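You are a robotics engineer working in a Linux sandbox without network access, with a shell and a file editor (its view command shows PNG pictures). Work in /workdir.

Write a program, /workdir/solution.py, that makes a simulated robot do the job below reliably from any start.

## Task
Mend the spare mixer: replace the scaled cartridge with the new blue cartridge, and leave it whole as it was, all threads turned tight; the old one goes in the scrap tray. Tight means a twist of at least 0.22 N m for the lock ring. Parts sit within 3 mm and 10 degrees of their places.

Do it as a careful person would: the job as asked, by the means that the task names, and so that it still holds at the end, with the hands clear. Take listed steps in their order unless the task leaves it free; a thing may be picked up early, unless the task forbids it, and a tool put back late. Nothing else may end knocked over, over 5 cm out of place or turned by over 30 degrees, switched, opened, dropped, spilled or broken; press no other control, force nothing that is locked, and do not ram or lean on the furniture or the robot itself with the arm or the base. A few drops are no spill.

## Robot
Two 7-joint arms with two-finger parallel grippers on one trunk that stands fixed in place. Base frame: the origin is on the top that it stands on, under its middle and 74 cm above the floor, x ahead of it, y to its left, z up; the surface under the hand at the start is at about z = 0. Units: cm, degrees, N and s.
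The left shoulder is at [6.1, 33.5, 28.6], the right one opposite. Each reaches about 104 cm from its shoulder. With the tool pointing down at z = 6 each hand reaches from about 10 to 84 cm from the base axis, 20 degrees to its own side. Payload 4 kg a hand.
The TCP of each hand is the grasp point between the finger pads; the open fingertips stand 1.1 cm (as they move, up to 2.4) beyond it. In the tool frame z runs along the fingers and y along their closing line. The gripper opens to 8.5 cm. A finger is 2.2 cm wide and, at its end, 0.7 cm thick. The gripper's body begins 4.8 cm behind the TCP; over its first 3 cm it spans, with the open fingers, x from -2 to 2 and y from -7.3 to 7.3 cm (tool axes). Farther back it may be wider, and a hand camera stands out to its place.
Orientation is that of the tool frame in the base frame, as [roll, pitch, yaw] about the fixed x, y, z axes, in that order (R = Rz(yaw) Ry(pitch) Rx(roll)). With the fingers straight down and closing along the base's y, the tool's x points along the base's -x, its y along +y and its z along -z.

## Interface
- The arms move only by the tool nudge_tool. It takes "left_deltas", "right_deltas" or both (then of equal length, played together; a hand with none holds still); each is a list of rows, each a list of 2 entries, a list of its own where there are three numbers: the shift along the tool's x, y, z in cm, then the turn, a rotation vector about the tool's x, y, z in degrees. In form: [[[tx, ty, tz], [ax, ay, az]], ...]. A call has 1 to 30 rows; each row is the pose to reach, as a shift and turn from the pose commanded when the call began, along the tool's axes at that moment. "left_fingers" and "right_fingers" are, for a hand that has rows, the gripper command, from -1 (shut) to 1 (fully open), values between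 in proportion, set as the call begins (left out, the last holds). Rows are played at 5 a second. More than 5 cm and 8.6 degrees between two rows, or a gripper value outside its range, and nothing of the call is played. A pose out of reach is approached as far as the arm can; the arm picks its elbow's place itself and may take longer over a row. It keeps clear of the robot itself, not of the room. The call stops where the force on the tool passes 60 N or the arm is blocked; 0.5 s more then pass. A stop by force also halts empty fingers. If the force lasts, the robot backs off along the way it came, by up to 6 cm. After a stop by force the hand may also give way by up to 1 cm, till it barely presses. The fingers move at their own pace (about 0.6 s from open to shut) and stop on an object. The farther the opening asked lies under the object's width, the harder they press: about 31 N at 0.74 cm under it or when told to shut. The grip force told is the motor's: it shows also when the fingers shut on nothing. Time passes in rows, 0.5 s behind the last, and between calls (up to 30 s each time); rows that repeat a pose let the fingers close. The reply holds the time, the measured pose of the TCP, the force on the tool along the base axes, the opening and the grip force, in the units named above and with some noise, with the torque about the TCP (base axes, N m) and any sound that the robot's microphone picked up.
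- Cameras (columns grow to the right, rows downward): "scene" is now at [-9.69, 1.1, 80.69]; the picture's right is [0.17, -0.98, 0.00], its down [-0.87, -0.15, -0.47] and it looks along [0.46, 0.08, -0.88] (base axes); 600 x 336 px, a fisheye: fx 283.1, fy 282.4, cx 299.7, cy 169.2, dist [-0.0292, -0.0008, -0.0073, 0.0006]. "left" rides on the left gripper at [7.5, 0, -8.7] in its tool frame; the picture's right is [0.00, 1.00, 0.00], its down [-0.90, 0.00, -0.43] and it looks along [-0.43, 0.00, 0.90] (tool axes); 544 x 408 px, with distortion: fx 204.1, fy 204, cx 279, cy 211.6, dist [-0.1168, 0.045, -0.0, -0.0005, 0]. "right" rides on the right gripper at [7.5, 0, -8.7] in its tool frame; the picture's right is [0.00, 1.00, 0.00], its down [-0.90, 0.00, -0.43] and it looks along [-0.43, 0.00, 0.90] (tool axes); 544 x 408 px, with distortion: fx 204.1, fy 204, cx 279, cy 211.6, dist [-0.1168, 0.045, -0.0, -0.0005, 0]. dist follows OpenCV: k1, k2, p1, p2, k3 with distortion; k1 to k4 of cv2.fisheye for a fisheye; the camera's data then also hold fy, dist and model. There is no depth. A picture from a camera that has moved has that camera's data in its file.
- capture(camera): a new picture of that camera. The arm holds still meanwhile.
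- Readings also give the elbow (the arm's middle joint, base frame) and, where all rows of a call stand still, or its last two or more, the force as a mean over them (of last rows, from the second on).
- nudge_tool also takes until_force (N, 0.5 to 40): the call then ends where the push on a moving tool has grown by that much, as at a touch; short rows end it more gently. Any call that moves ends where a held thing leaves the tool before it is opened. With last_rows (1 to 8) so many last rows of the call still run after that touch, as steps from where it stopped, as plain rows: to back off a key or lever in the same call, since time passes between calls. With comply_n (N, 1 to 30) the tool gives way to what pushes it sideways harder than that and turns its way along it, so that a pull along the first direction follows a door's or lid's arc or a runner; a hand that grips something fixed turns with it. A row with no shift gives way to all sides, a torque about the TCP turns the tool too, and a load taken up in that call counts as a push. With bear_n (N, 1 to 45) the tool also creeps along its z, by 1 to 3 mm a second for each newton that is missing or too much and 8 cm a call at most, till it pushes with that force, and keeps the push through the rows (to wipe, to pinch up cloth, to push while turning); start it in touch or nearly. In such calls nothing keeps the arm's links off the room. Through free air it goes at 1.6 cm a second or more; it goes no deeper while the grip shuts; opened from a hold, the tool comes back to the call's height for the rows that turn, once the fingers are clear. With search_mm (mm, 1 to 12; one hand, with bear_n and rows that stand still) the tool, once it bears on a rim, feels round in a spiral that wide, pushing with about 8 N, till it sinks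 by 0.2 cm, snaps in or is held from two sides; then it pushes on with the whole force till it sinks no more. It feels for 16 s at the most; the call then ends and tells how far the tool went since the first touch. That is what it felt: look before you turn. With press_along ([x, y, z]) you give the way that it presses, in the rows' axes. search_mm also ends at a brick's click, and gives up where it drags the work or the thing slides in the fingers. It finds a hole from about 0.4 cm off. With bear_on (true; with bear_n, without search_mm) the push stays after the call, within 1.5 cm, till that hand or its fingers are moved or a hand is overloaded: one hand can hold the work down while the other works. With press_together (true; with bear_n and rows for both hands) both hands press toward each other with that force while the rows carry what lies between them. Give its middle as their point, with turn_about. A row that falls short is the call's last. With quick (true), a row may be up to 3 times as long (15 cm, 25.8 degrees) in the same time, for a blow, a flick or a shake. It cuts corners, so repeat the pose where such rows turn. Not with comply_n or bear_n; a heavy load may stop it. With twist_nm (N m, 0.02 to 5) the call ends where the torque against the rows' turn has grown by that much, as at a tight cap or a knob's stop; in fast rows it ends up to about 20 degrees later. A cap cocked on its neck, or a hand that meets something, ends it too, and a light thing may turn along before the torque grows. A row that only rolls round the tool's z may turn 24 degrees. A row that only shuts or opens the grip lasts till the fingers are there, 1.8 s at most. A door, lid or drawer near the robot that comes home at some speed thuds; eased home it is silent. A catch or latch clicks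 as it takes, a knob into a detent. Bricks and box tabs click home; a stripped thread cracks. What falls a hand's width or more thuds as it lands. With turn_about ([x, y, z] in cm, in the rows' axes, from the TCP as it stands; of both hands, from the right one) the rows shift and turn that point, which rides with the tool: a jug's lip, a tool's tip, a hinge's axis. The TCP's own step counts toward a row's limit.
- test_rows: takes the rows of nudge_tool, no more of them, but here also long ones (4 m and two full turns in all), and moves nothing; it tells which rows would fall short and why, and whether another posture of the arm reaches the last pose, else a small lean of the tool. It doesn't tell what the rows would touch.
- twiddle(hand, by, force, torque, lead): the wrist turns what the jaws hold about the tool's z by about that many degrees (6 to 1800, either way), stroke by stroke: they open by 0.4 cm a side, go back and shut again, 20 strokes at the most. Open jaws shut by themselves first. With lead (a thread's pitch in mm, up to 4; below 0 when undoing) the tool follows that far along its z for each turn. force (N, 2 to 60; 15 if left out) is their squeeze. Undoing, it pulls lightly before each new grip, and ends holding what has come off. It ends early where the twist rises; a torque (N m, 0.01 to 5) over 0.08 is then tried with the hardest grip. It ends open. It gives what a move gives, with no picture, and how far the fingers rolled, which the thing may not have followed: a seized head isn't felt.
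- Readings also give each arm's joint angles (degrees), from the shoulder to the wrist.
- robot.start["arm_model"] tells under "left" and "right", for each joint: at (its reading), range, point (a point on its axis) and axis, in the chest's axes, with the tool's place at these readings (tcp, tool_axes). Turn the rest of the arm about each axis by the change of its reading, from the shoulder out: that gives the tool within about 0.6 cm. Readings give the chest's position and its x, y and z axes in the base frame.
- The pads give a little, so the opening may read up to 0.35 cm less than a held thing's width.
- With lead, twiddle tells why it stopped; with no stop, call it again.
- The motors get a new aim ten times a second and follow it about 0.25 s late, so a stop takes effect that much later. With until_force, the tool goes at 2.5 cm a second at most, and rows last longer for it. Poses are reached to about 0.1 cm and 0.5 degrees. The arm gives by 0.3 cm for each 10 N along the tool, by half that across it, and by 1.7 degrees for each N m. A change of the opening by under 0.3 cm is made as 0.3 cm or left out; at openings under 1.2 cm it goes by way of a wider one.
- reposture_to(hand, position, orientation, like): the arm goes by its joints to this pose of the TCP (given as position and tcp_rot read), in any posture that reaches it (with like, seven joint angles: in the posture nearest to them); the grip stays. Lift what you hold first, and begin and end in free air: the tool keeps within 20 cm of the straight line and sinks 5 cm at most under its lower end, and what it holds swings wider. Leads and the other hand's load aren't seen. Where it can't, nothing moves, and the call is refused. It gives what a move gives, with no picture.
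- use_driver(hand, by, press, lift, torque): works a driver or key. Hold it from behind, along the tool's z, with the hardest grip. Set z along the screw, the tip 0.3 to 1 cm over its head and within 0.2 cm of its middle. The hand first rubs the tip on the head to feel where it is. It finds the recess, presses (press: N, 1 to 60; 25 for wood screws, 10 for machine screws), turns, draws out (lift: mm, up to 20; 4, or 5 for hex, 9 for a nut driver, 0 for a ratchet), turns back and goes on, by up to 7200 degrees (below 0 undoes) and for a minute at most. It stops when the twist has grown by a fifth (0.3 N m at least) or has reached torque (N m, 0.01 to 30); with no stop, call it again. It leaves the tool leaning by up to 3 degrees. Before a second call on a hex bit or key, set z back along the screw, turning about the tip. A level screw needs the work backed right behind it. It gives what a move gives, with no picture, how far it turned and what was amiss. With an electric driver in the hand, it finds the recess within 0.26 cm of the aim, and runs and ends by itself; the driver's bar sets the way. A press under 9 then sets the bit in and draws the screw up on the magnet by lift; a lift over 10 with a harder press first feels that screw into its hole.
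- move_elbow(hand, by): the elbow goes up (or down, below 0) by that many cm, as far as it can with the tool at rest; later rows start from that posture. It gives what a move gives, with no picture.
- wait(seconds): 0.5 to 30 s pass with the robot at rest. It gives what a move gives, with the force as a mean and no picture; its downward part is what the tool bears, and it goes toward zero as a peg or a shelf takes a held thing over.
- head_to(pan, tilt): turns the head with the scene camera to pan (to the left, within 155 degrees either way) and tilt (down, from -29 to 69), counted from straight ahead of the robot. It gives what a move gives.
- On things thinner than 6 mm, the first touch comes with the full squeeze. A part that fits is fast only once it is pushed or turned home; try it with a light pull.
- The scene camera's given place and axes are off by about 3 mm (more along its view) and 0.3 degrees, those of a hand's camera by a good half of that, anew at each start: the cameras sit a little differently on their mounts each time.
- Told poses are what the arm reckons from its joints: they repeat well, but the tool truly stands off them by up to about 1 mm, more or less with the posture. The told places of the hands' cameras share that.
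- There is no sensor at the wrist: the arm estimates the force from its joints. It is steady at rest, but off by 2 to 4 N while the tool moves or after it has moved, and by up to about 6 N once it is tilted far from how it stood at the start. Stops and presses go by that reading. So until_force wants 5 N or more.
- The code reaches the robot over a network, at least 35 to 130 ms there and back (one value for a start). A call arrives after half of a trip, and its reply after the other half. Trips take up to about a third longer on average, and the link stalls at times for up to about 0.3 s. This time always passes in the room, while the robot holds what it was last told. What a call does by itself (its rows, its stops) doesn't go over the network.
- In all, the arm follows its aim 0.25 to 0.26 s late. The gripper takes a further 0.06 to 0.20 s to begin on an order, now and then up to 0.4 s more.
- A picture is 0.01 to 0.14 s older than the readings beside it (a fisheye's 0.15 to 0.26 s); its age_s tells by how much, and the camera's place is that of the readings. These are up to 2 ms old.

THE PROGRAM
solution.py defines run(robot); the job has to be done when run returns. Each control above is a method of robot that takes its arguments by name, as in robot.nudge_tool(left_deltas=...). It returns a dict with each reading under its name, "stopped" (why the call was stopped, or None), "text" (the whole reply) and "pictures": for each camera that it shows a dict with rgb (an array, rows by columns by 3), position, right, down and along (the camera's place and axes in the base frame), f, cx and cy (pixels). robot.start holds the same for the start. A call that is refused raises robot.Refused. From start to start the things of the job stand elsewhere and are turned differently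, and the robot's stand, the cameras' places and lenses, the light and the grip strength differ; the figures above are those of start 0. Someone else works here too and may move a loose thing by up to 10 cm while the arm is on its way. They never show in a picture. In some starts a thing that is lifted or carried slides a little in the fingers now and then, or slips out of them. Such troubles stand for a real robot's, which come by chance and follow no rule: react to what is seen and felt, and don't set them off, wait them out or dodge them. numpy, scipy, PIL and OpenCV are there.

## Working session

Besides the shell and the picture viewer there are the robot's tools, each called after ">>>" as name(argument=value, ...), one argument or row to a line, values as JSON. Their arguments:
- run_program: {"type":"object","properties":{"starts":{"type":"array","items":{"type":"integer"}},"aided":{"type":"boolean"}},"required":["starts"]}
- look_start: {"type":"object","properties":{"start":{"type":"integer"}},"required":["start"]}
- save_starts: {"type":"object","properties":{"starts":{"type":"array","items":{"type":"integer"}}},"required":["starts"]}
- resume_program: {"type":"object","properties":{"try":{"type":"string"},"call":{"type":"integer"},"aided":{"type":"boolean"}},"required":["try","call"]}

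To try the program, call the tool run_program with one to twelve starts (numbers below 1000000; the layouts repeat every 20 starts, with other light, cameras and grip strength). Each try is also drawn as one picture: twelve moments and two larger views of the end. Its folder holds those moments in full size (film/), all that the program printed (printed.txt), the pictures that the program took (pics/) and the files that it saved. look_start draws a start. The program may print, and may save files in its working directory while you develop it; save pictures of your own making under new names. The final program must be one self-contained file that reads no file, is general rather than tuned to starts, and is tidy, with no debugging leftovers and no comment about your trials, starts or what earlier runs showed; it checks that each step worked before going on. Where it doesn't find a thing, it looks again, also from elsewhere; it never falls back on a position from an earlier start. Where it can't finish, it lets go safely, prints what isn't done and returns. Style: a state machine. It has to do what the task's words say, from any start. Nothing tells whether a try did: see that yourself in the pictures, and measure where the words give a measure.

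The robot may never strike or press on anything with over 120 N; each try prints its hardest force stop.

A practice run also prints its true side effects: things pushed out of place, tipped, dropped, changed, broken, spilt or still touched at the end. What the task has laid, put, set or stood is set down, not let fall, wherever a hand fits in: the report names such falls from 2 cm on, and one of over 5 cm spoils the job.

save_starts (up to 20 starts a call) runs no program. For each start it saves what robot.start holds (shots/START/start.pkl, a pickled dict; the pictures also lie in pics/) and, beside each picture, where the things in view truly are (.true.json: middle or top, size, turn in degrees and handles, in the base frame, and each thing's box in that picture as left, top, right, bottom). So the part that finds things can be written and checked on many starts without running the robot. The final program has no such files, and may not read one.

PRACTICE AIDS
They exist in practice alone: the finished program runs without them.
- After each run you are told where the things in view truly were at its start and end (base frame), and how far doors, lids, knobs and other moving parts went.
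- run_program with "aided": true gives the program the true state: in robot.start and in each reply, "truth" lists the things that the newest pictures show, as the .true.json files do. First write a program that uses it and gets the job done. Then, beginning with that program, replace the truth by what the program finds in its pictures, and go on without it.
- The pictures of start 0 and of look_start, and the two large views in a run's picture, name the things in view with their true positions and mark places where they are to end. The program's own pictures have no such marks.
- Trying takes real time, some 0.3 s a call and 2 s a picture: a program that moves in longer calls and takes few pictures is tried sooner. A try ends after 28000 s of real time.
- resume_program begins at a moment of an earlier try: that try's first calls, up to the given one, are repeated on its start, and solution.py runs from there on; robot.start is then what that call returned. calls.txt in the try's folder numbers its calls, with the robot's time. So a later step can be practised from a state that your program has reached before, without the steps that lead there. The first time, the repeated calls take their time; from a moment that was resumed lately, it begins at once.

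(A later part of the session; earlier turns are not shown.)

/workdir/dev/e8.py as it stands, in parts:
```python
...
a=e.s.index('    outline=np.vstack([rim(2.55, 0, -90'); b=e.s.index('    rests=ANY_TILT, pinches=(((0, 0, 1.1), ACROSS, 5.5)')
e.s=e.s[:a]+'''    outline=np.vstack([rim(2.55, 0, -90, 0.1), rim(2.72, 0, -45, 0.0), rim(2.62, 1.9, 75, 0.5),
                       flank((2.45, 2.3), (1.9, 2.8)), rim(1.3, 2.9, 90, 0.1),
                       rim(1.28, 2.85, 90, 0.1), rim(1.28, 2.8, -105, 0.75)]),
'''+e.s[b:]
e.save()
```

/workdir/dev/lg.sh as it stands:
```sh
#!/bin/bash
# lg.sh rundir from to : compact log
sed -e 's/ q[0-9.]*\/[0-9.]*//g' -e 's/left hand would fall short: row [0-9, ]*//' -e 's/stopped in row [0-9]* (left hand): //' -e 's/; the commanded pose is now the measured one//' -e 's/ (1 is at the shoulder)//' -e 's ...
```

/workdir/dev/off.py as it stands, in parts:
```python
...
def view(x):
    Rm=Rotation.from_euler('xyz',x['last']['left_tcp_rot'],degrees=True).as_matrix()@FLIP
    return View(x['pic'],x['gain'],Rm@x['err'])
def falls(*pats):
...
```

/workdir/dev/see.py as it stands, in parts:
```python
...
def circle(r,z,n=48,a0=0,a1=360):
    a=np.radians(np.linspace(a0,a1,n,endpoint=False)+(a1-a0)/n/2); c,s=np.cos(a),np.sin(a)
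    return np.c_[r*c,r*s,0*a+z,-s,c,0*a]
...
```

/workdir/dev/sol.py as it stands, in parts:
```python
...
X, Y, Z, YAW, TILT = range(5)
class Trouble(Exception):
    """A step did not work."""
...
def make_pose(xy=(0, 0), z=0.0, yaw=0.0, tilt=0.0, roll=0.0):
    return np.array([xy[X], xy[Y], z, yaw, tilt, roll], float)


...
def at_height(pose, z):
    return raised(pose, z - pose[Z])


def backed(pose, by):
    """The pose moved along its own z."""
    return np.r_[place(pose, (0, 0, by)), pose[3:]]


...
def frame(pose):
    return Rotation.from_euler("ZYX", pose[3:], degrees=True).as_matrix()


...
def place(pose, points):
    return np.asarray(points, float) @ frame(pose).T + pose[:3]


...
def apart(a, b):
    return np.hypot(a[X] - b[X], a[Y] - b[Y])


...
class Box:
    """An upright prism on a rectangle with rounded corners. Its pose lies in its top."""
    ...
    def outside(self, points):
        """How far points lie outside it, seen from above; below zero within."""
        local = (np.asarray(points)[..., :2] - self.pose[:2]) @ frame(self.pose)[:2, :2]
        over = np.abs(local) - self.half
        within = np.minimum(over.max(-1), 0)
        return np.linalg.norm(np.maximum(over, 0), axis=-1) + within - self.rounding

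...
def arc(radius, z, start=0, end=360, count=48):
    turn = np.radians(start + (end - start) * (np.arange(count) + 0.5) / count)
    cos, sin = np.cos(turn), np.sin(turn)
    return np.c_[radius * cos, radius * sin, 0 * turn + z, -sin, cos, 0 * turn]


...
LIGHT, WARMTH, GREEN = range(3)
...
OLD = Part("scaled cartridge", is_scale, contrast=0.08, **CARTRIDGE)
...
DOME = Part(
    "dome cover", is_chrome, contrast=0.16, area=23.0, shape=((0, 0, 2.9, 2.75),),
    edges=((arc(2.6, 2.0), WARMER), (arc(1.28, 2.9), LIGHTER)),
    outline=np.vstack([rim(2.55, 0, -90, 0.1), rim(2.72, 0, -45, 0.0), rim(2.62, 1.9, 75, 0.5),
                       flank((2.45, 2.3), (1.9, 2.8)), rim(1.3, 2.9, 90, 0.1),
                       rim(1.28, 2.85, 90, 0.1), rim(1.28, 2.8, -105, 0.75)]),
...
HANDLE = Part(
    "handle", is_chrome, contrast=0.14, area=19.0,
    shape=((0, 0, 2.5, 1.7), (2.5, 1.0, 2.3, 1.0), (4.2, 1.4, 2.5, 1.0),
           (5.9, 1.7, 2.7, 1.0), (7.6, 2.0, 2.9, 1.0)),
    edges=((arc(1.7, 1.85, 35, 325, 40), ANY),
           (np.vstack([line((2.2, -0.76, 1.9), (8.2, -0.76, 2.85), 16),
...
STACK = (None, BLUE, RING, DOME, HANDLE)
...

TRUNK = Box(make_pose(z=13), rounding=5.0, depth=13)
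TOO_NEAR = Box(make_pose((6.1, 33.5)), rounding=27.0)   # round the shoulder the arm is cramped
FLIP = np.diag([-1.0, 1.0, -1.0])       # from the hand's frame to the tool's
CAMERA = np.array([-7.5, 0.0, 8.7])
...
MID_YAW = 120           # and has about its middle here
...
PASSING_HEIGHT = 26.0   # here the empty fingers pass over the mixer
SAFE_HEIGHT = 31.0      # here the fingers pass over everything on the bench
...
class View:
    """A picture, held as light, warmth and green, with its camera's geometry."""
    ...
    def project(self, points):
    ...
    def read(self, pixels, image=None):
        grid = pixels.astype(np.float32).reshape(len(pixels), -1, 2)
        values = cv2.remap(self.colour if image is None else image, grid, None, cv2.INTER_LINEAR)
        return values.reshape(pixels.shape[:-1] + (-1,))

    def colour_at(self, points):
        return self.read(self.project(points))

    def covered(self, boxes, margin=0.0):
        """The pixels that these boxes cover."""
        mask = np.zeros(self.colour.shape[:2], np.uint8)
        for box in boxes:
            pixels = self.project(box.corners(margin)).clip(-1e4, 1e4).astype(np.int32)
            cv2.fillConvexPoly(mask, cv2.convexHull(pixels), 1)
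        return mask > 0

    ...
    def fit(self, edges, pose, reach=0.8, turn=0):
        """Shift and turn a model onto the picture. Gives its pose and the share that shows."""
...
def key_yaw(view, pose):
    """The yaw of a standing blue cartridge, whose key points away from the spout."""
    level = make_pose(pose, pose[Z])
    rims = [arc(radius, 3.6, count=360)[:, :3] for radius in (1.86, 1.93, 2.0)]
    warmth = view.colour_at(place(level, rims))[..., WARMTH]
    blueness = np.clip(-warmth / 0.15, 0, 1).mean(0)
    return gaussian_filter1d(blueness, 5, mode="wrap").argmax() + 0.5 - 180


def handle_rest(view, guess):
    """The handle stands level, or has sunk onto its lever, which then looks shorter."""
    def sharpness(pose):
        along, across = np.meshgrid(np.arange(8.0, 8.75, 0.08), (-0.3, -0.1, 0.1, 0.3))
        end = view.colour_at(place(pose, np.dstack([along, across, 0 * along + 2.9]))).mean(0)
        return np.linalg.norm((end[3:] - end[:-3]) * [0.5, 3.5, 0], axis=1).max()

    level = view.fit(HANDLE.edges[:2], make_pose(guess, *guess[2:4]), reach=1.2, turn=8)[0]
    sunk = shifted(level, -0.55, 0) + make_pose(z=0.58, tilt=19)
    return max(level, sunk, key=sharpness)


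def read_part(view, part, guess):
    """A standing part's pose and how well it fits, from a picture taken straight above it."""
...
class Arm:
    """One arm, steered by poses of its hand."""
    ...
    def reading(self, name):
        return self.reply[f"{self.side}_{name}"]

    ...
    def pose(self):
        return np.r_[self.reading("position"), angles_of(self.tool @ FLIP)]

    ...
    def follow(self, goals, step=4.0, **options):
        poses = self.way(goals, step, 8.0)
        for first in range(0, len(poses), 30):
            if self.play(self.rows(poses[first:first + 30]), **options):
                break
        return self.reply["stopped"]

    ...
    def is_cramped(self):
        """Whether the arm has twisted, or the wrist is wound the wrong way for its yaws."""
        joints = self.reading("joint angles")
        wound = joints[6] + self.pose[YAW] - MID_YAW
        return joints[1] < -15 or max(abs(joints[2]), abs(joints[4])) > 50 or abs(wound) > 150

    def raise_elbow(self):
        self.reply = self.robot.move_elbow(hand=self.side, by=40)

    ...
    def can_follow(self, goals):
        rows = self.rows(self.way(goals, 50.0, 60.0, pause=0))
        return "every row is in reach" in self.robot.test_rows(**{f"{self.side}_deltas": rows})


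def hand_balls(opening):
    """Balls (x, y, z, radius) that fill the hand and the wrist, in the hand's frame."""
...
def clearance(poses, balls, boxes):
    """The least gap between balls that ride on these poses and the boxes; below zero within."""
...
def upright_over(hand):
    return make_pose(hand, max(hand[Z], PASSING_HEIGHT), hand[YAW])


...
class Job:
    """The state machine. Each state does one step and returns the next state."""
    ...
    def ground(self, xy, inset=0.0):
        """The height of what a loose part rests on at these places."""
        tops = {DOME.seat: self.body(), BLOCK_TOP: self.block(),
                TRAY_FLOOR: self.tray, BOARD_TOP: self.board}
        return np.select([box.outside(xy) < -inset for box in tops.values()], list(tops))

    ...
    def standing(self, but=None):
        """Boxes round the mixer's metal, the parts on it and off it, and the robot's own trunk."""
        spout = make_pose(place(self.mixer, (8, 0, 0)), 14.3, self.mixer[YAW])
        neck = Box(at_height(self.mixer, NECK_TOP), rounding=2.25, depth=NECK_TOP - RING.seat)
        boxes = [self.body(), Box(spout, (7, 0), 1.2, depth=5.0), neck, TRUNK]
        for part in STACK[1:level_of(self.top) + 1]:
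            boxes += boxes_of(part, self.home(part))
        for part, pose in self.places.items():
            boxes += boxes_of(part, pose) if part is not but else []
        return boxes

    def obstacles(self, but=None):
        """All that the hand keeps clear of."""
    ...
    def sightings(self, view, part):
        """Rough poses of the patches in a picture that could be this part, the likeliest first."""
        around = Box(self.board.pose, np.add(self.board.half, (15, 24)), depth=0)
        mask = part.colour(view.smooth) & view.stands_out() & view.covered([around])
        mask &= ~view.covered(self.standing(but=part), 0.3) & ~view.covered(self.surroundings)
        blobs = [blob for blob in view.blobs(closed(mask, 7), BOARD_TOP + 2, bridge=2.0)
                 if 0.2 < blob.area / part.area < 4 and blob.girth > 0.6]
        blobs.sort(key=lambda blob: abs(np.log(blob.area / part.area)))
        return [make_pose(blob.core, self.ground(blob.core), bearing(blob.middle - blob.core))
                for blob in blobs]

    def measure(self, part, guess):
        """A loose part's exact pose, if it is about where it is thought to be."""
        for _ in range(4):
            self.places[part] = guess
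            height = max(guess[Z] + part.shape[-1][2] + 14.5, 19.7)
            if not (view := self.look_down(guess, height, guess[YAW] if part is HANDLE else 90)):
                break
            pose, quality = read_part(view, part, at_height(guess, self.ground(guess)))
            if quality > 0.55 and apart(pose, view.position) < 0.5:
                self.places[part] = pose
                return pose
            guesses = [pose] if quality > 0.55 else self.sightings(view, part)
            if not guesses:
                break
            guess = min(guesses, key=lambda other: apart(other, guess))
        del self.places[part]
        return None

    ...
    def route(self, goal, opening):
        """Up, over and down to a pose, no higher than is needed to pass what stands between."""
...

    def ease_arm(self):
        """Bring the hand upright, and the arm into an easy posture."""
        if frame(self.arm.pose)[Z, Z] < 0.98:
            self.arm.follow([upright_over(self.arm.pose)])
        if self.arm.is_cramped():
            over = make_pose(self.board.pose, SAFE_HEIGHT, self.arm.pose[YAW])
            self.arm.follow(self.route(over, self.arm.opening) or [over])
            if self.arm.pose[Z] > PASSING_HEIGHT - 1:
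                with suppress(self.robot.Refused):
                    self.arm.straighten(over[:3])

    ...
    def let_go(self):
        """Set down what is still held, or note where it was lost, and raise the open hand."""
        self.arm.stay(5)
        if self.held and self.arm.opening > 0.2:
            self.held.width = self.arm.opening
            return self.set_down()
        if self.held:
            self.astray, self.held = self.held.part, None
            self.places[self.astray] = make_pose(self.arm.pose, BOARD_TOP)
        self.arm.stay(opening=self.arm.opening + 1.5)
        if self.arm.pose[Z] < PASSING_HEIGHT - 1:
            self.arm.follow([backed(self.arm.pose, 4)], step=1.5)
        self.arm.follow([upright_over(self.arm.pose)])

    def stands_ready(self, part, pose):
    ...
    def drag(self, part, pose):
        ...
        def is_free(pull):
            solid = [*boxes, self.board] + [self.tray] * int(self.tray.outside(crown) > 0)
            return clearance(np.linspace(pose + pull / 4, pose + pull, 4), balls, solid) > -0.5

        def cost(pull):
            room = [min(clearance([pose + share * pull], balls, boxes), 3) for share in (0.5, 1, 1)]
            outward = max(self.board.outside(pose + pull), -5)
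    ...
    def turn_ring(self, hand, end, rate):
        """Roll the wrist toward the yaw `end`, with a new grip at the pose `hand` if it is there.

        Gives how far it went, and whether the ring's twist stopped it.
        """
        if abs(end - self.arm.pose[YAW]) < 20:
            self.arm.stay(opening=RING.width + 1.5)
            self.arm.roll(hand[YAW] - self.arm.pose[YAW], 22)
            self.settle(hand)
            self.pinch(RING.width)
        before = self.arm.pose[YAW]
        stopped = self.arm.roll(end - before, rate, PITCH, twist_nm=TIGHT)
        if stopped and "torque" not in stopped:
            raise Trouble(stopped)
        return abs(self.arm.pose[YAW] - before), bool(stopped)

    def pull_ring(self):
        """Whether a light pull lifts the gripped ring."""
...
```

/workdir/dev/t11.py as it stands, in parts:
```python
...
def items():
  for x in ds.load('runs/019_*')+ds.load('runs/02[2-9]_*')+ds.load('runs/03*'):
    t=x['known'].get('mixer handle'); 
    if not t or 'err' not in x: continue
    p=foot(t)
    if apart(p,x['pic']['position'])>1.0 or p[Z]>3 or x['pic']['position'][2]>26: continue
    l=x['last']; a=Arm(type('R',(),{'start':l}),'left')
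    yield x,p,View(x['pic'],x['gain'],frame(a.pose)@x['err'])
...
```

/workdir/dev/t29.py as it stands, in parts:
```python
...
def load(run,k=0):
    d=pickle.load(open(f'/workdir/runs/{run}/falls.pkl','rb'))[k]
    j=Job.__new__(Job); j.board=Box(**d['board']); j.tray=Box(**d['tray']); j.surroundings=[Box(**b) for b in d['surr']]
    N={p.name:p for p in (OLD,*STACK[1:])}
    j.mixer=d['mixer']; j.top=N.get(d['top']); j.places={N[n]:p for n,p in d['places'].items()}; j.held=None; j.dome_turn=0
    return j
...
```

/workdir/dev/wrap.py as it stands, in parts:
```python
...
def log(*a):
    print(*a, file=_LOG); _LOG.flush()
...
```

```bash
cd /workdir; dev/lg.sh 066_start110 176 215 230 | grep -v "^ roll"; python3 - <<'E'
import pickle,numpy as np,cv2
D=pickle.load(open('/workdir/runs/066_start110/data.pkl','rb')); F=pickle.load(open('/workdir/runs/066_start110/falls.pkl','rb'))
f=[x for x in F if x['part']=='dome cover'][0]
ims=[cv2.resize(x['pic']['rgb'][:260],None,fx=1,fy=1) for x in D[f['idx']-1:f['idx']+f['n']]]
while len(ims)%3: ims.append(0*ims[0])
cv2.imwrite('/tmp/a.png',np.vstack([np.hstack(ims[i:i+3]) for i in range(0,len(ims),3)])[...,::-1])
print(f['mixer'],f['board'],f['surr'])
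E
```

```text
 feel dome cover 0.0
 grab dome cover [30.1 3.45 16.47 89.4 0.1 -0.1 ] [-0. 0. -2.45] 5.52
PUT_AWAY call 610 t 1033.6 dome cover
 heard 1035.0 pop
 INJECT dome cover [ 5.45 2.39 23.78]
 !! INHAND 1041.2 dome cover [ 6. -4.24 20.22] tilt 152 [42.9, 5.8, 2.3] op 6.51
 ## put_away: the dome cover has slipped
RECOVER call 615 t 1043.2 lock ring
INSPECT call 619 t 1048.8 lock ring
 look_into_mixer [30.14 3.44 0. 89.53 0. 0. ] lock ring err [0.04 0.01] -0.5 tilt 0
RETRIEVE call 622 t 1051.6 lock ring
 unreachable (row 2: the arm would meet the robot's body; short by 3.4 cm and 18.0 degrees; no clear posture reaches 
    (+21)
 fallen dome cover [ 2.12 0.42 3.38 -19.79 87.13 -30.84] 0.063 2.9
 fallen dome cover [ 2.14 0.45 3.22 -30.83 85.06 -42.6 ] 0.062 2.9
 unreachable (row 3: joint 4 at its end; short by 23.7 cm and 42.0 degrees; no clear posture reaches th
    (+87)
 fallen dome cover [ 15.14 30.46 3.21 287.2 74.33 107.84] -0.06 2.9
 fallen dome cover [ 15.12 30.75 3.17 42.06 84.2 -138.68] -0.067 2.9
 straighten [-77.9, -16.2, -109.3, 97.2, -15.8, 77.8, 151.4] -> [40.7, 7.3, -10.4, 98.3, 1.1, 74.5, 8.8] 11.5 []
 unreachable (row 3: the arm would meet the robot's body; short by 16.0 cm and 0.0 degrees; another posture of the arm reaches
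    (+114)
 fallen dome cover [ 14.9 30.41 3.38 -43.47 77.91 135.8 ] 0.023 2.2
 fallen dome cover [14.75 27.29 4.08 27.42 87.44 29.74] 0.024 2.1
 straighten [-64.6, -30.8, 5.0, 125.8, 2.9, 84.8, 98.8] -> [42.1, 7.2, -9.0, 98.4, 1.1, 74.5, 9.0] 6.5 []
 unreachable (row 2: the arm would meet the robot's body; short by 11.9 cm and 33.0 degrees; no clear posture reaches the l
    (+121)
 fallen dome cover [ 14.85 27.63 3.4 -35.28 79.28 142.93] 0.028 2.0
 fallen dome cover [ 14.85 24.91 3.5 -32.64 80.13 144.7 ] 0.023 1.9
 straighten [-103.0, -9.4, -144.0, 97.6, -5.6, 75.3, 139.8] -> [42.3, 7.1, -8.6, 98.5, 1.0, 74.5, 9.2] 8.4 []
 fallen dome cover [ 43.57 5.82 3.43 -9.08 25.35 176.01] 0.319 3.3
 search dome cover [ 43.57 5.82 3.43 -9.08 25.35 176.01] TRUE [[42.9, 5.8, 2.2], -142.0, 151]
 stands_ready False
 ## retrieve: the hand cannot get at the dome cover
RECOVER call 1074 t 1285.2 lock ring
INSPECT call 1078 t 1295.0 lock ring
 look_into_mixer [30.11 3.45 0. 89.39 0. 0. ] lock ring err [0.01 0.02] -0.6 tilt 0
RETRIEVE call 1081 t 1299.6 lock ring
 fallen dome cover [ 43.57 5.78 3.41 151.74 -22.81 -167.61] 0.377 3.2
 search dome cover [ 43.57 5.78 3.41 151.74 -22.81 -167.61] TRUE [[42.9, 5.8, 2.2], -142.0, 151]
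[30.13879978  3.43674759  0.         89.53255366  0.          0.        ] {'pose': array([28.59158492,  5.87699012,  1.        , 90.        ,  0.        ,
        0.        ]), 'half': (27.624996185302734, 13.249998092651367), 'rounding': 0.0, 'depth': 50.0} [{'pose': array([ 28.59158492, -51.74800606,  14.        ,  90.        ,
         0.        ,   0.        ]), 'half': (15, 45), 'rounding': 0.0, 'depth': 14}, {'pose': array([28.59158492, 63.50198631, 14.        , 90.        ,  0.        ,
        0.        ]), 'half': (15, 45), 'rounding': 0.0, 'depth': 14}, {'pose': array([75.84158302,  5.87699012, 30.        , 90.        ,  0.        ,
        0.        ]), 'half': (60, 10), 'rounding': 0.0, 'depth': 30}, {'pose': array([ 53.56947442, -31.29949149,   3.        ,  90.        ,
         0.        ,   0.        ]), 'half': (40, 10), 'rounding': 0.0, 'depth': 3}, {'pose': array([ 55.06947442, -31.29949149,   6.        ,  90.        ,
         0.        ,   0.        ]), 'half': (40, 10), 'rounding': 0.0, 'depth': 6}, {'pose': array([ 56.56947442, -31.29949149,   9.        ,  90.        ,
         0.        ,   0.        ]), 'half': (40, 10), 'rounding': 0.0, 'depth': 9}, {'pose': array([ 58.06947442, -31.29949149,  12.        ,  90.        ,
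         0.        ,   0.        ]), 'half': (40, 10), 'rounding': 0.0, 'depth': 12}, {'pose': array([ 59.56947442, -31.29949149,  15.        ,  90.        ,
         0.        ,   0.        ]), 'half': (40, 10), 'rounding': 0.0, 'depth': 15}, {'pose': array([ 61.06947442, -31.29949149,  18.        ,  90.        ,
         0.        ,   0.        ]), 'half': (40, 10), 'rounding': 0.0, 'depth': 18}, {'pose': array([ 62.56947442, -31.29949149,  21.        ,  90.        ,
         0.        ,   0.        ]), 'half': (40, 10), 'rounding': 0.0, 'depth': 21}, {'pose': array([ 64.06947442, -31.29949149,  24.        ,  90.        ,
         0.        ,   0.        ]), 'half': (40, 10), 'rounding': 0.0, 'depth': 24}, {'pose': array([ 65.56947442, -31.29949149,  27.        ,  90.        ,
         0.        ,   0.        ]), 'half': (40, 10), 'rounding': 0.0, 'depth': 27}]
```

View /tmp/a.png

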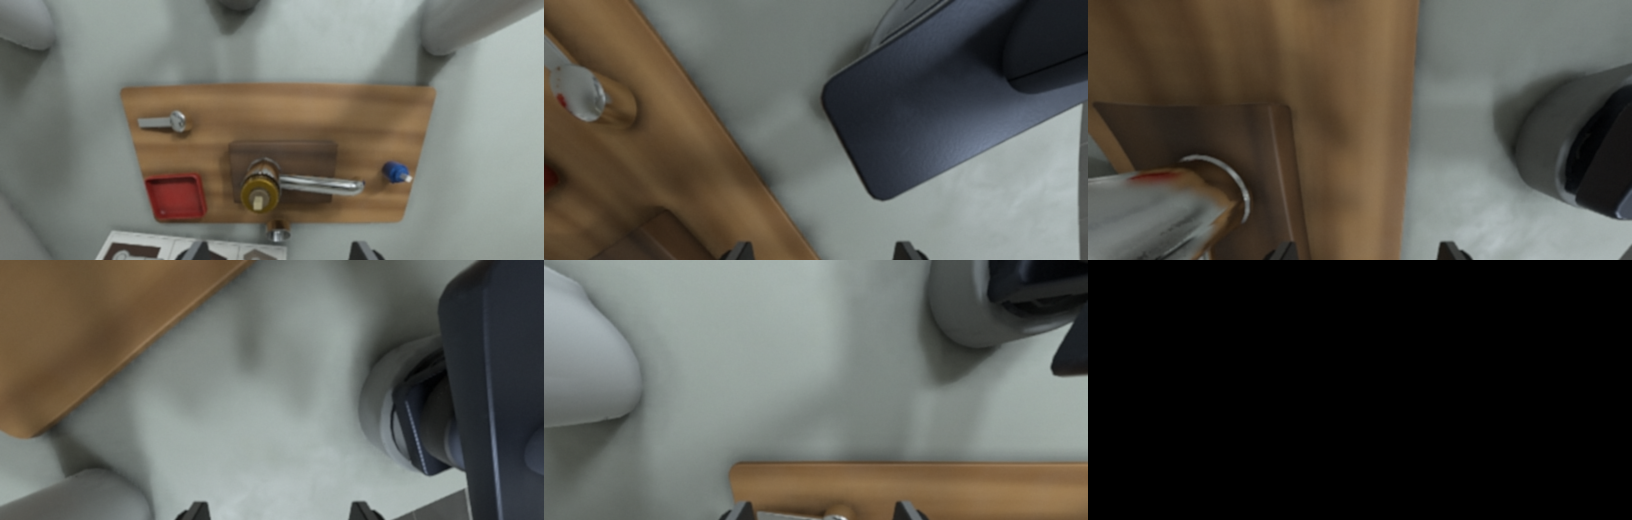

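```bash
cd /workdir; sed -n 96,106p runs/066_start118/calls.txt | cut -c1-260; echo; sed -n 444,457p runs/066_start119/calls.txt | cut -c1-260; python3 - <<'E'
import pickle
s=pickle.load(open('/workdir/shots/0/start.pkl','rb'))
m=s['arm_model']['left']
print(m.keys() if isinstance(m,dict) else m)
for j in m['joints']: print(j)
E
```

```text
96 137.0 s nudge_tool
97 138.1 s nudge_tool
98 139.4 s nudge_tool
99 140.6 s nudge_tool
100 145.0 s nudge_tool
101 147.2 s nudge_tool
102 149.6 s move_elbow
103 149.8 s test_rows
104 151.6 s nudge_tool
105 151.7 s capture
106 153.5 s nudge_tool

444 636.5 s capture
445 636.6 s test_rows
446 636.8 s test_rows
447 636.9 s test_rows
448 637.1 s test_rows
449 637.2 s test_rows
450 638.2 s nudge_tool
451 640.6 s nudge_tool
452 642.3 s nudge_tool
453 643.5 s nudge_tool
454 644.5 s nudge_tool
455 645.3 s nudge_tool
456 645.5 s test_rows
457 645.6 s test_rows
dict_keys(['at', 'range', 'point', 'axis', 'slides', 'tcp', 'tool_axes'])Traceback (most recent call last):
  File "<stdin>", line 5, in <module>
KeyError: 'joints'
```

```bash
cd /workdir; python3 - <<'E'
import pickle
s=pickle.load(open('/workdir/shots/0/start.pkl','rb'))
for k,v in s['arm_model']['left'].items(): print(k,v)
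E
cat dev/sol.py > solution.py; cat >> solution.py <<'E'

def run(robot):
    np.set_printoptions(precision=1, suppress=True, linewidth=200)
    arm = Arm(robot, 'left')
    def show(t): print(t, arm.pose, arm.reading('joint angles'), arm.reply['time'])
    show('start')
    def rep(like, pos=None, ori=None):
        try:
            arm.reply = robot.reposture_to(hand='left', position=list(map(float, arm.pose[:3] if pos is None else pos)), orientation=ori or [180, 0, MID_YAW - 180], like=list(map(float, like))); show('ok')
            return True
        except robot.Refused as e: print('refused', like, e)
    j = arm.reading('joint angles')
    if rep([40, 10, 0, 95, 0, 70, 0]): return
    rep([*j[:4], 0, 70, 0])
    if rep([40, 10, 0, 95, 0, 70, 0]): return
    rep([40, 10, 0, 95, *j[4:]])
    rep([40, 10, 0, 95, 0, 70, 0])
E
```

```text
at [14.71, 4.48, -19.65, 84.82, 1.54, 91.01, 145.68]
range [[-175.0, 175.0], [-126.0, 126.0], [-175.0, 175.0], [2.0, 145.0], [-175.0, 175.0], [-117.0, 117.0], [-175.0, 175.0]]
point [[6.0, 33.0, -12.83], [6.14, 33.52, 0.0], [7.89, 33.72, 20.98], [9.12, 32.78, 41.97], [25.98, 20.51, 42.34], [34.72, 14.53, 42.51], [34.7, 14.53, 25.77]]
axis [[0.0, 0.0, -1.0], [0.254, 0.9672, 0.0], [0.0755, -0.0198, 0.9969], [0.5635, 0.8257, -0.0263], [0.8261, -0.5632, 0.0168], [0.5633, 0.8263, 0.0006], [-0.0002, 0.0009, -1.0]]
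slides [False, False, False, False, False, False, False]
tcp [34.7, 14.54, 11.56]
tool_axes [[-1.0, -0.0006, 0.0002], [-0.0006, 1.0, 0.0009], [-0.0002, 0.0009, -1.0]]
```

>>> resume_program(
  try="066_start118",
  call=102,
)

```text
start 118: the program ran to its end; ended at 166 s after 5 calls; force stops 0; side effects: none; picture: runs/067_start118/film.png
truly, at the start (base frame, cm): blue cartridge middle [25.2, 15.7, 4.4], turned -150.0 degrees; dome cover middle [30.1, -6.5, 15.3], turned -90.0 degrees; mixer handle middle [30.1, -3.1, 18.5], turned -90.0 degrees; mixer scrap top [34.6, -24.5, 1.4], turned -90.0 degrees; scrap tray middle [34.6, -24.5, 2.3], turned -90.0 degrees; mixer leaflet middle [55.3, -38.5, 13.3], turned -85.0 degrees; spare mixer middle [30.1, -1.6, 8.1], turned -90.0 degrees; mixer parts board middle [28.6, -4.0, 0.5], turned -90.0 degrees
truly, at the end (base frame, cm): blue cartridge middle [25.2, 15.7, 4.4], turned -150.0 degrees; dome cover middle [30.1, -6.5, 15.3], turned -90.0 degrees; mixer handle middle [20.1, -18.7, 1.9], turned -86.0 degrees; scaled cartridge middle [30.1, -6.6, 15.2], turned -90.0 degrees; mixer scrap top [34.6, -24.5, 1.4], turned -90.0 degrees; spare mixer middle [30.1, -1.6, 8.1], turned -90.0 degrees; mixer parts board middle [28.6, -4.0, 0.5], turned -90.0 degrees; mixer leaflet middle [55.3, -38.5, 13.3], turned -85.0 degrees; scrap tray middle [34.6, -24.5, 2.3], turned -90.0 degrees
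start [28.4 -4.  30.9 90.3 -0.3  0.1] [-105.8, -19.1, -153.9, 84.3, 171.7, -78.8, -138.0] 149.6
refused [40, 10, 0, 95, 0, 70, 0] it found no way there; nothing moved
ok [ 28.4  -4.   30.9 119.9  -0.1  -0.4] [-103.8, -19.3, -151.3, 84.5, -9.0, 78.5, 13.1] 165.8
refused [40, 10, 0, 95, 0, 70, 0] it found no way there; nothing moved
refused [40, 10, 0, 95, 171.7, -78.8, -138.0] it found no way there; nothing moved
refused [40, 10, 0, 95, 0, 70, 0] it found no way there; nothing moved
```

```bash
cd /workdir; cat dev/sol.py > solution.py; cat >> solution.py <<'E'

def run(robot):
    np.set_printoptions(precision=1, suppress=True, linewidth=200)
    arm = Arm(robot, 'left')
    def show(t): print(t, arm.pose, arm.reading('joint angles'), arm.reply['time'])
    show('start')
    def rep(like, pos=None, ori=None):
        try:
            arm.reply = robot.reposture_to(hand='left', position=list(map(float, arm.pose[:3] if pos is None else pos)), orientation=ori or [180, 0, MID_YAW - 180], like=list(map(float, like))); show('ok')
            return True
        except robot.Refused as e: print('refused', like, e)
    arm.follow([make_pose((29, 11), 31, arm.pose[YAW])]); show('near')
    arm.raise_elbow(); show('elbow')
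    j = arm.reading('joint angles')
    if not rep([40, 10, 0, 95, 0, 70, 0]):
        rep([40, 10, 0, 95, *j[4:]])
        rep([40, 10, 0, 95, 0, 70, 0])
    arm.follow([make_pose((30, -6), 31, 90)]); show('back')
    arm.follow([make_pose((34, -24), 31, 90)]); show('tray')
E
```

```text
(no output)
```

>>> resume_program(
  try="066_start118",
  call=102,
)

```text
start 118: the program ran to its end; ended at 170 s after 5 calls; force stops 0; side effects: none; picture: runs/068_start118/film.png
truly, at the start (base frame, cm): blue cartridge middle [25.2, 15.7, 4.4], turned -150.0 degrees; dome cover middle [30.1, -6.5, 15.3], turned -90.0 degrees; mixer handle middle [30.1, -3.1, 18.5], turned -90.0 degrees; mixer scrap top [34.6, -24.5, 1.4], turned -90.0 degrees; scrap tray middle [34.6, -24.5, 2.3], turned -90.0 degrees; mixer leaflet middle [55.3, -38.5, 13.3], turned -85.0 degrees; spare mixer middle [30.1, -1.6, 8.1], turned -90.0 degrees; mixer parts board middle [28.6, -4.0, 0.5], turned -90.0 degrees
truly, at the end (base frame, cm): blue cartridge middle [25.2, 15.7, 4.4], turned -150.0 degrees; dome cover middle [30.1, -6.5, 15.3], turned -90.0 degrees; mixer handle middle [20.1, -18.7, 1.9], turned -86.0 degrees; scaled cartridge middle [30.1, -6.6, 15.2], turned -90.0 degrees; mixer scrap top [34.6, -24.5, 1.4], turned -90.0 degrees; scrap tray middle [34.6, -24.5, 2.3], turned -90.0 degrees; spare mixer middle [30.1, -1.6, 8.1], turned -90.0 degrees; mixer leaflet middle [55.3, -38.5, 13.3], turned -85.0 degrees; mixer parts board middle [28.6, -4.0, 0.5], turned -90.0 degrees
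start [28.4 -4.  30.9 90.3 -0.3  0.1] [-105.8, -19.1, -153.9, 84.3, 171.7, -78.8, -138.0] 149.6
near [29.  11.  31.  90.2  0.3  0.1] [-89.7, -5.2, -125.2, 102.6, 175.3, -74.4, -124.5] 151.4
elbow [29.  10.9 31.  90.2  0.2  0.1] [-89.8, -5.3, -125.3, 102.5, 175.3, -74.5, -124.5] 152.2
ok [ 29.   10.9  31.  120.    0.3  -0.1] [22.5, 2.9, -22.0, 103.3, 1.1, 73.8, 15.2] 166.4
back [30.  -6.  30.9 90.1 -0.2  0.2] [38.5, 24.0, -30.5, 79.2, 12.0, 80.2, 21.0] 168.2
tray [ 34.  -24.   31.   90.1  -0.1   0.2] [58.9, 53.2, -24.7, 24.3, 20.1, 104.5, 20.7] 170.1
```

```bash
cd /workdir; cat dev/sol.py > solution.py; cat >> solution.py <<'E'

def run(robot):
    np.set_printoptions(precision=1, suppress=True, linewidth=200)
    arm = Arm(robot, 'left')
    def show(t): print(t, arm.pose, arm.reading('joint angles'), arm.reading('elbow'), arm.reply['time'])
    show('start')
    print(robot.start['right_position'], robot.start['right_elbow'], robot.start['right_joint angles'])
    for far in (4, 8):
      for way in arc(far, 0, -22.5, 337.5, 8):
        aside = arm.pose + make_pose(way)
        print(way[:2], arm.can_follow([aside]), arm.can_follow([aside, upright_over(aside)]), arm.can_follow([aside, at_height(aside, 31), make_pose((33, 1), 31, aside[YAW])]))
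    arm.raise_elbow(); show('elbow')
    print(arm.can_follow([upright_over(arm.pose)]))
E
python3 - <<'E'
import pickle,numpy as np
D=pickle.load(open('/workdir/runs/066_start119/data.pkl','rb'))
for x in D[-6:]: print(x['call'],x['last']['left_position'],x['last']['left_tcp_rot'],x['last']['left_joint angles'],np.round(x['pic']['position'],1))
E
```

```text
424 [35.03, 6.01, 23.68] [179.8, 0.2, -89.8] [24.9, 18.1, -23.4, 100.2, 7.9, 63.6, 39.0] [35.1 -1.5 32.4]
427 [25.8, -13.93, 31.35] [-179.6, -0.1, 179.8] [43.8, 33.8, -44.0, 67.8, 22.6, 86.4, 96.4] [ 18.3 -13.8  40.1]
430 [17.39, -6.22, 9.81] [180.0, 0.0, -89.9] [58.0, 32.1, -22.2, 110.2, 17.8, 41.1, -0.7] [ 17.4 -13.7  18.6]
434 [24.69, -7.32, 9.8] [180.0, 0.0, -60.1] [55.4, 34.3, -14.1, 103.5, 11.5, 43.6, -15.3] [ 28.5 -13.8  18.5]
438 [9.81, -2.75, 9.76] [-179.6, 0.0, 0.1] [84.7, 25.6, 1.2, 119.6, -0.8, 35.2, -83.0] [17.4 -2.8 18.5]
444 [2.66, -20.26, 9.85] [179.8, -0.1, 60.3] [102.9, 42.7, 16.0, 85.3, -13.1, 53.9, -143.4] [  6.4 -13.8  18.6]
```

>>> resume_program(
  try="066_start119",
  call=455,
)

```text
start 119: the program ran to its end; ended at 653 s after 50 calls; force stops 0; side effects: none; picture: runs/069_start119/film.png
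truly, at the start (base frame, cm): blue cartridge middle [37.0, 25.5, 4.4], turned -17.0 degrees; dome cover middle [35.1, -1.5, 15.3], turned -90.0 degrees; mixer handle middle [35.1, 1.9, 18.5], turned -90.0 degrees; mixer scrap top [39.6, -19.5, 1.4], turned -90.0 degrees; tidy tray middle [56.6, -14.0, 78.2], turned -90.0 degrees; tidy parts board middle [59.1, -14.0, 78.7], turned -90.0 degrees; spare mixer middle [35.1, 3.4, 8.1], turned -90.0 degrees; scrap tray middle [39.6, -19.5, 2.3], turned -90.0 degrees; sponge cradle middle [53.1, -34.0, 79.1], turned -95.0 degrees; square flask middle [54.6, 6.0, 83.0], turned -84.0 degrees
truly, at the end (base frame, cm): blue cartridge middle [35.1, -1.6, 15.2], turned -90.0 degrees; lock ring middle [35.1, -1.5, 14.9], turned 23.0 degrees; dome cover middle [18.0, -13.8, 2.0], turned -101.0 degrees; mixer handle middle [25.2, -0.7, 1.9], turned 99.0 degrees; scaled cartridge middle [39.7, -19.7, 4.8], turned -90.0 degrees; mixer scrap top [39.6, -19.5, 1.4], turned -90.0 degrees; scrap tray middle [39.6, -19.5, 2.3], turned -90.0 degrees; mixer parts board middle [33.6, 1.0, 0.5], turned -90.0 degrees; spare mixer middle [35.1, 3.3, 8.1], turned -90.0 degrees; mixer leaflet middle [61.1, -27.1, 13.3], turned -90.0 degrees
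start [  7.8 -20.5  14.  189.4   0.    0.1] [89.7, 39.1, 3.2, 82.0, -2.4, 58.8, -95.4] [6.68, 6.41, 61.19] 645.3
[37.25, -42.64, 32.97] [8.01, -33.4, 70.6] [5.1, 2.4, 23.7, 100.1, -0.9, 77.9, 154.9]
[4. 0.] True True True
[2.8 2.8] True True True
[0. 4.] True True True
[-2.8  2.8] True True True
[-4.  0.] False False False
[-2.8 -2.8] False False False
[-0. -4.] False False False
[ 2.8 -2.8] False False False
[8. 0.] True True True
[5.7 5.7] True True True
[0. 8.] True True True
[-5.7  5.7] True True True
[-8.  0.] False False False
[-5.7 -5.7] False False False
[-0. -8.] False False False
[ 5.7 -5.7] False False False
elbow [  7.8 -20.5  14.  189.4   0.    0.1] [89.7, 39.1, 3.2, 82.0, -2.4, 58.8, -95.4] [6.68, 6.41, 61.19] 652.4
False
```

```bash
cd /workdir; cp dev/sol.py solution.py; cd dev; cat > t40.py <<'E'
import pickle,numpy as np,cv2,glob,sys
from sol import *
np.set_printoptions(precision=1,suppress=True,linewidth=200)
N={p.name:p for p in (OLD,*STACK[1:])}
ims=[]
for run in sorted(glob.glob('/workdir/runs/066*')+glob.glob('/workdir/runs/065*')):
    D=pickle.load(open(run+'/data.pkl','rb')); F=pickle.load(open(run+'/falls.pkl','rb'))
    if not F: continue
    d=F[0]; j=Job.__new__(Job); j.board=Box(**d['board']); j.tray=Box(**d['tray']); j.mixer=d['mixer']; j.surroundings=[Box(**b) for b in d['surr']]; j.top=HANDLE; j.places={}
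    hi=[x for x in D if x['state']=='retrieve' and x['pic']['position'][2]>37 and x['gain'] is not None]
    seen=[]; out=[]
    for x in hi:
        if any(apart(x['pic']['position'],s)<4 for s in seen): continue
        seen.append(x['pic']['position'])
        v=View(x['pic'],x['gain']); im=x['pic']['rgb'].copy()
        bad=[g for g in j.sightings(v,DOME) if min(apart(g,t['centre']) for t in x['known'].values())>6]
        for g in bad:
            out.append(g[:2].round(0).tolist()); cv2.circle(im,tuple(int(c) for c in v.project(at_height(g,3)[:3])),6,(255,0,0),2)
        if bad and len(ims)<20:
            for b in [TRUNK]+[Box(make_pose((6.1,y),13),rounding=5,depth=13) for y in (33.5,-33.5)]:
                cv2.drawContours(im,cv2.findContours(v.covered([b],0.3).astype(np.uint8),cv2.RETR_LIST,cv2.CHAIN_APPROX_NONE)[0],-1,(0,255,0),1)
            if np.random.default_rng(x['call']).random()<0.5: ims.append(cv2.resize(im[:260],(408,195)))
    print(run[-12:],len(seen),out)
    del D
while len(ims)%4: ims.append(0*ims[0])
cv2.imwrite('/tmp/a.png',np.vstack([np.hstack(ims[i:i+4]) for i in range(0,len(ims),4)])[...,::-1])
E
python3 t40.py
```

```text
065_start102 4 []
065_start104 7 [[12.0, -32.0], [7.0, -4.0], [12.0, -33.0], [12.0, 29.0], [7.0, -2.0], [11.0, -32.0], [13.0, 30.0], [7.0, -1.0], [13.0, 30.0]]
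065_start108 2 [[7.0, 1.0], [8.0, 42.0]]
065_start110 13 [[8.0, -1.0], [14.0, 31.0], [12.0, 33.0], [13.0, 30.0], [7.0, -2.0], [7.0, -3.0], [12.0, -32.0]]
065_start113 5 [[12.0, -32.0], [12.0, -31.0]]
065_start115 16 [[12.0, -29.0], [11.0, 31.0], [12.0, 31.0], [5.0, -3.0]]
065_start118 8 [[8.0, -3.0], [12.0, -33.0], [7.0, -2.0], [12.0, 31.0], [7.0, -1.0], [12.0, 32.0]]
065_start119 6 [[12.0, 31.0], [47.0, -19.0], [12.0, -32.0]]
066_start104 5 [[7.0, -3.0], [12.0, -33.0], [12.0, -33.0], [12.0, 30.0]]
066_start110 15 [[7.0, -3.0], [12.0, 30.0], [8.0, -2.0], [14.0, 30.0], [12.0, -32.0], [8.0, -4.0], [12.0, -33.0], [8.0, -2.0], [14.0, 31.0], [12.0, 33.0], [12.0, 30.0], [7.0, -1.0]]
066_start113 5 [[12.0, -32.0]]
066_start115 3 []
066_start118 4 [[8.0, -3.0], [12.0, -33.0]]
066_start119 2 [[7.0, -3.0], [12.0, -32.0], [5.0, 4.0]]
```

View /tmp/a.png

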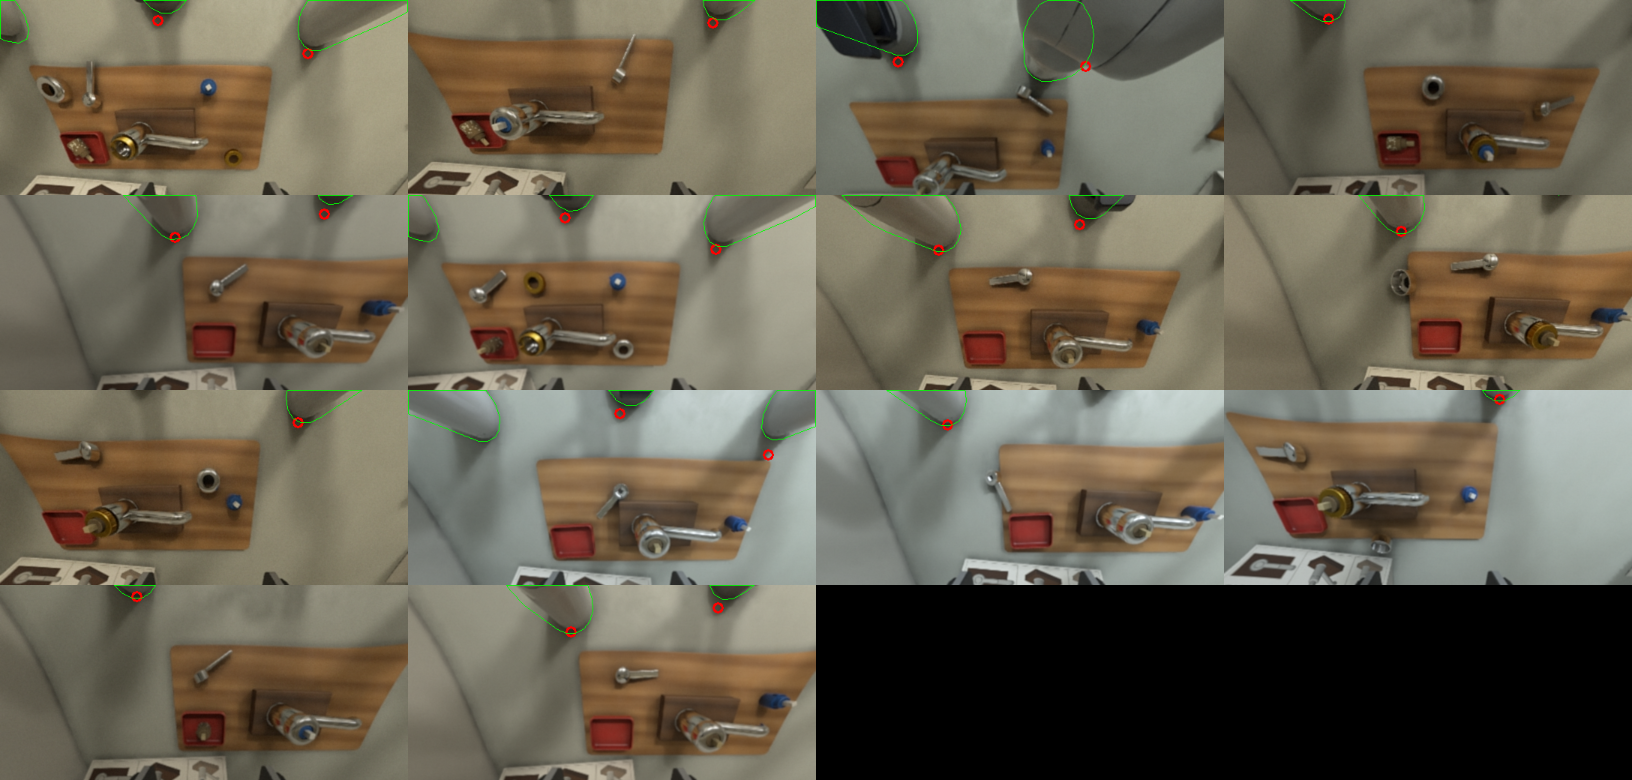

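```bash
cd /workdir; cp dev/sol.py dev/sol_v8.py; python3 - <<'E'
p='dev/sol.py'; s=open(p).read()
def sub(old,new):
    global s
    assert s.count(old)==1,(s.count(old),old); s=s.replace(old,new)
sub('''TRUNK = Box(make_pose(z=13), rounding=5.0, depth=13)
TOO_NEAR = Box(make_pose((6.1, 33.5)), rounding=27.0)   # round the shoulder the arm is cramped
''','''SHOULDER = np.array([6.1, 33.5])
FEET = [Box(make_pose(side * SHOULDER * (side, 1), 13), rounding=5.0, depth=13)
        for side in (-1, 0, 1)]                         # of the robot's two arms and its trunk
TOO_NEAR = Box(make_pose(SHOULDER), rounding=27.0)      # round the shoulder the arm is cramped
UNWINDING = SHOULDER + (23, -23)        # with the hand here, the upper arm is free to spin
''')
sub('''parts on it and off it, and the robot's own trunk."""''','''parts on it and off it, and the robot's own feet."""''')
sub('neck, TRUNK]','neck, *FEET]')
sub('''        mask &= ~view.covered(self.standing(but=part), 0.3) & ~view.covered(self.surroundings)
''','''        mask &= ~view.covered(self.standing(but=part), 0.3) & ~view.covered(self.surroundings)
        mask &= ~view.covered(FEET, 2.5)
''')
sub('''            pose, quality = read_part(view, part, at_height(guess, self.ground(guess)))
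''','''            pose, quality = read_part(view, part, make_pose(guess, self.ground(guess), guess[YAW]))
''')
sub('''    level = view.fit(HANDLE.edges[:2], make_pose(guess, *guess[2:4]), reach=1.2, turn=8)[0]
''','''    level = view.fit(HANDLE.edges[:2], guess, reach=1.2, turn=8)[0]
''')
sub('''    level = make_pose(pose, pose[Z])
    rims = [arc(radius, 3.6, count=360)[:, :3] for radius in (1.86, 1.93, 2.0)]
    warmth = view.colour_at(place(level, rims))[..., WARMTH]
''','''    rims = [arc(radius, 3.6, count=360)[:, :3] for radius in (1.86, 1.93, 2.0)]
    warmth = view.colour_at(pose[:3] + rims)[..., WARMTH]
''')
sub('''        if self.arm.is_cramped():
            over = make_pose(self.board.pose, SAFE_HEIGHT, self.arm.pose[YAW])
            self.arm.follow(self.route(over, self.arm.opening) or [over])
''','''        for spot in (self.board.pose, UNWINDING):
            if not self.arm.is_cramped():
                return
            over = make_pose(spot, SAFE_HEIGHT, self.arm.pose[YAW])
            self.arm.follow(self.route(over, self.arm.opening) or [over])
''')
sub('''            self.arm.follow([backed(self.arm.pose, 4)], step=1.5)
        self.arm.follow([upright_over(self.arm.pose)])
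''','''            self.arm.follow([backed(self.arm.pose, 4)], step=1.5)
        self.rise()
''')
sub('''    def ease_arm(self):
''','''    def rise(self):
        """Bring the empty hand upright and high, by a step aside if the robot is in its way."""
        self.arm.follow([upright_over(self.arm.pose)])
        for step in arc(5, 0, count=8):
            if self.arm.pose[Z] > PASSING_HEIGHT - 1:
                return
            aside = self.arm.pose + make_pose(step)
            way = [aside, upright_over(aside)]
            room = clearance(way, hand_balls(self.arm.opening), self.obstacles())
            if room > 0 and self.arm.can_follow(way):
                self.arm.follow(way)

    def ease_arm(self):
''')
sub('''        if frame(self.arm.pose)[Z, Z] < 0.98:
            self.arm.follow([upright_over(self.arm.pose)])
''','''        if frame(self.arm.pose)[Z, Z] < 0.98:
            self.rise()
''')
sub('''            solid = [*boxes, self.board] + [self.tray] * int(self.tray.outside(crown) > 0)
            return clearance(np.linspace(pose + pull / 4, pose + pull, 4), balls, solid) > -0.5
''','''            solid = [*boxes, self.board] + [self.tray] * int(self.tray.outside(crown) > 0)
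            way = np.linspace(pose + pull / 4, pose + pull, 4)
            return all(clearance(way, balls, [box]) > min(clearance([pose], balls, [box]), 0) - 0.5
                       for box in solid)
''')
sub('''        if stopped and "torque" not in stopped:
            raise Trouble(stopped)
''','''        if stopped and "torque" not in stopped:
            raise Trouble(stopped)
        if not stopped and abs(end - self.arm.pose[YAW]) >= 20:
            raise Trouble("the wrist falls short")
''')
open(p,'w').write(s)
E
awk 'length>100' dev/sol.py; grep -n "handle_rest\|key_yaw\|read_part(" dev/sol.py; cd dev; python3 -c "
import sol
for b in sol.FEET: print(b.pose)"
```

```text
578:def key_yaw(view, pose):
586:def handle_rest(view, guess):
598:def read_part(view, part, guess):
602:        guess[YAW] = key_yaw(view, guess)
604:        guess = handle_rest(view, guess)
1213:            pose, quality = read_part(view, part, make_pose(guess, self.ground(guess), guess[YAW]))
[  6.1 -33.5  13.    0.    0.    0. ]
[ 0.  0. 13.  0.  0.  0.]
[ 6.1 33.5 13.   0.   0.   0. ]
```

```bash
cd /workdir; python3 - <<'E'
p='dev/sol.py'; s=open(p).read()
old='''FEET = [Box(make_pose(side * SHOULDER * (side, 1), 13), rounding=5.0, depth=13)
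        for side in (-1, 0, 1)]                         # of the robot's two arms and its trunk
'''
new='''FEET = [Box(make_pose(xy, 13), rounding=5.0, depth=13)  # of the robot's trunk and its two arms
        for xy in ((0, 0), SHOULDER, SHOULDER * (1, -1))]
'''
assert s.count(old)==1; open(p,'w').write(s.replace(old,new))
E
cat >> dev/wrap.py <<'E'
_rs = Job.rise
def _r(s):
    a = s.arm.pose; _rs(s)
    if apart(a, s.arm.pose) > 3: log('   ## SIDE STEP', a, s.arm.pose)
Job.rise = _r
E
cat dev/sol.py dev/wrap.py dev/prep_near.py > solution.py; cat >> solution.py <<'E'
PLAN=[('handle','put_away'),('dome cover','put_away'),('handle','put_on')]
DROP=(1.0,6.0)
LIMIT=2500
E
python3 -c "import ast;ast.parse(open('/workdir/solution.py').read())"
```

```text
(no output)
```

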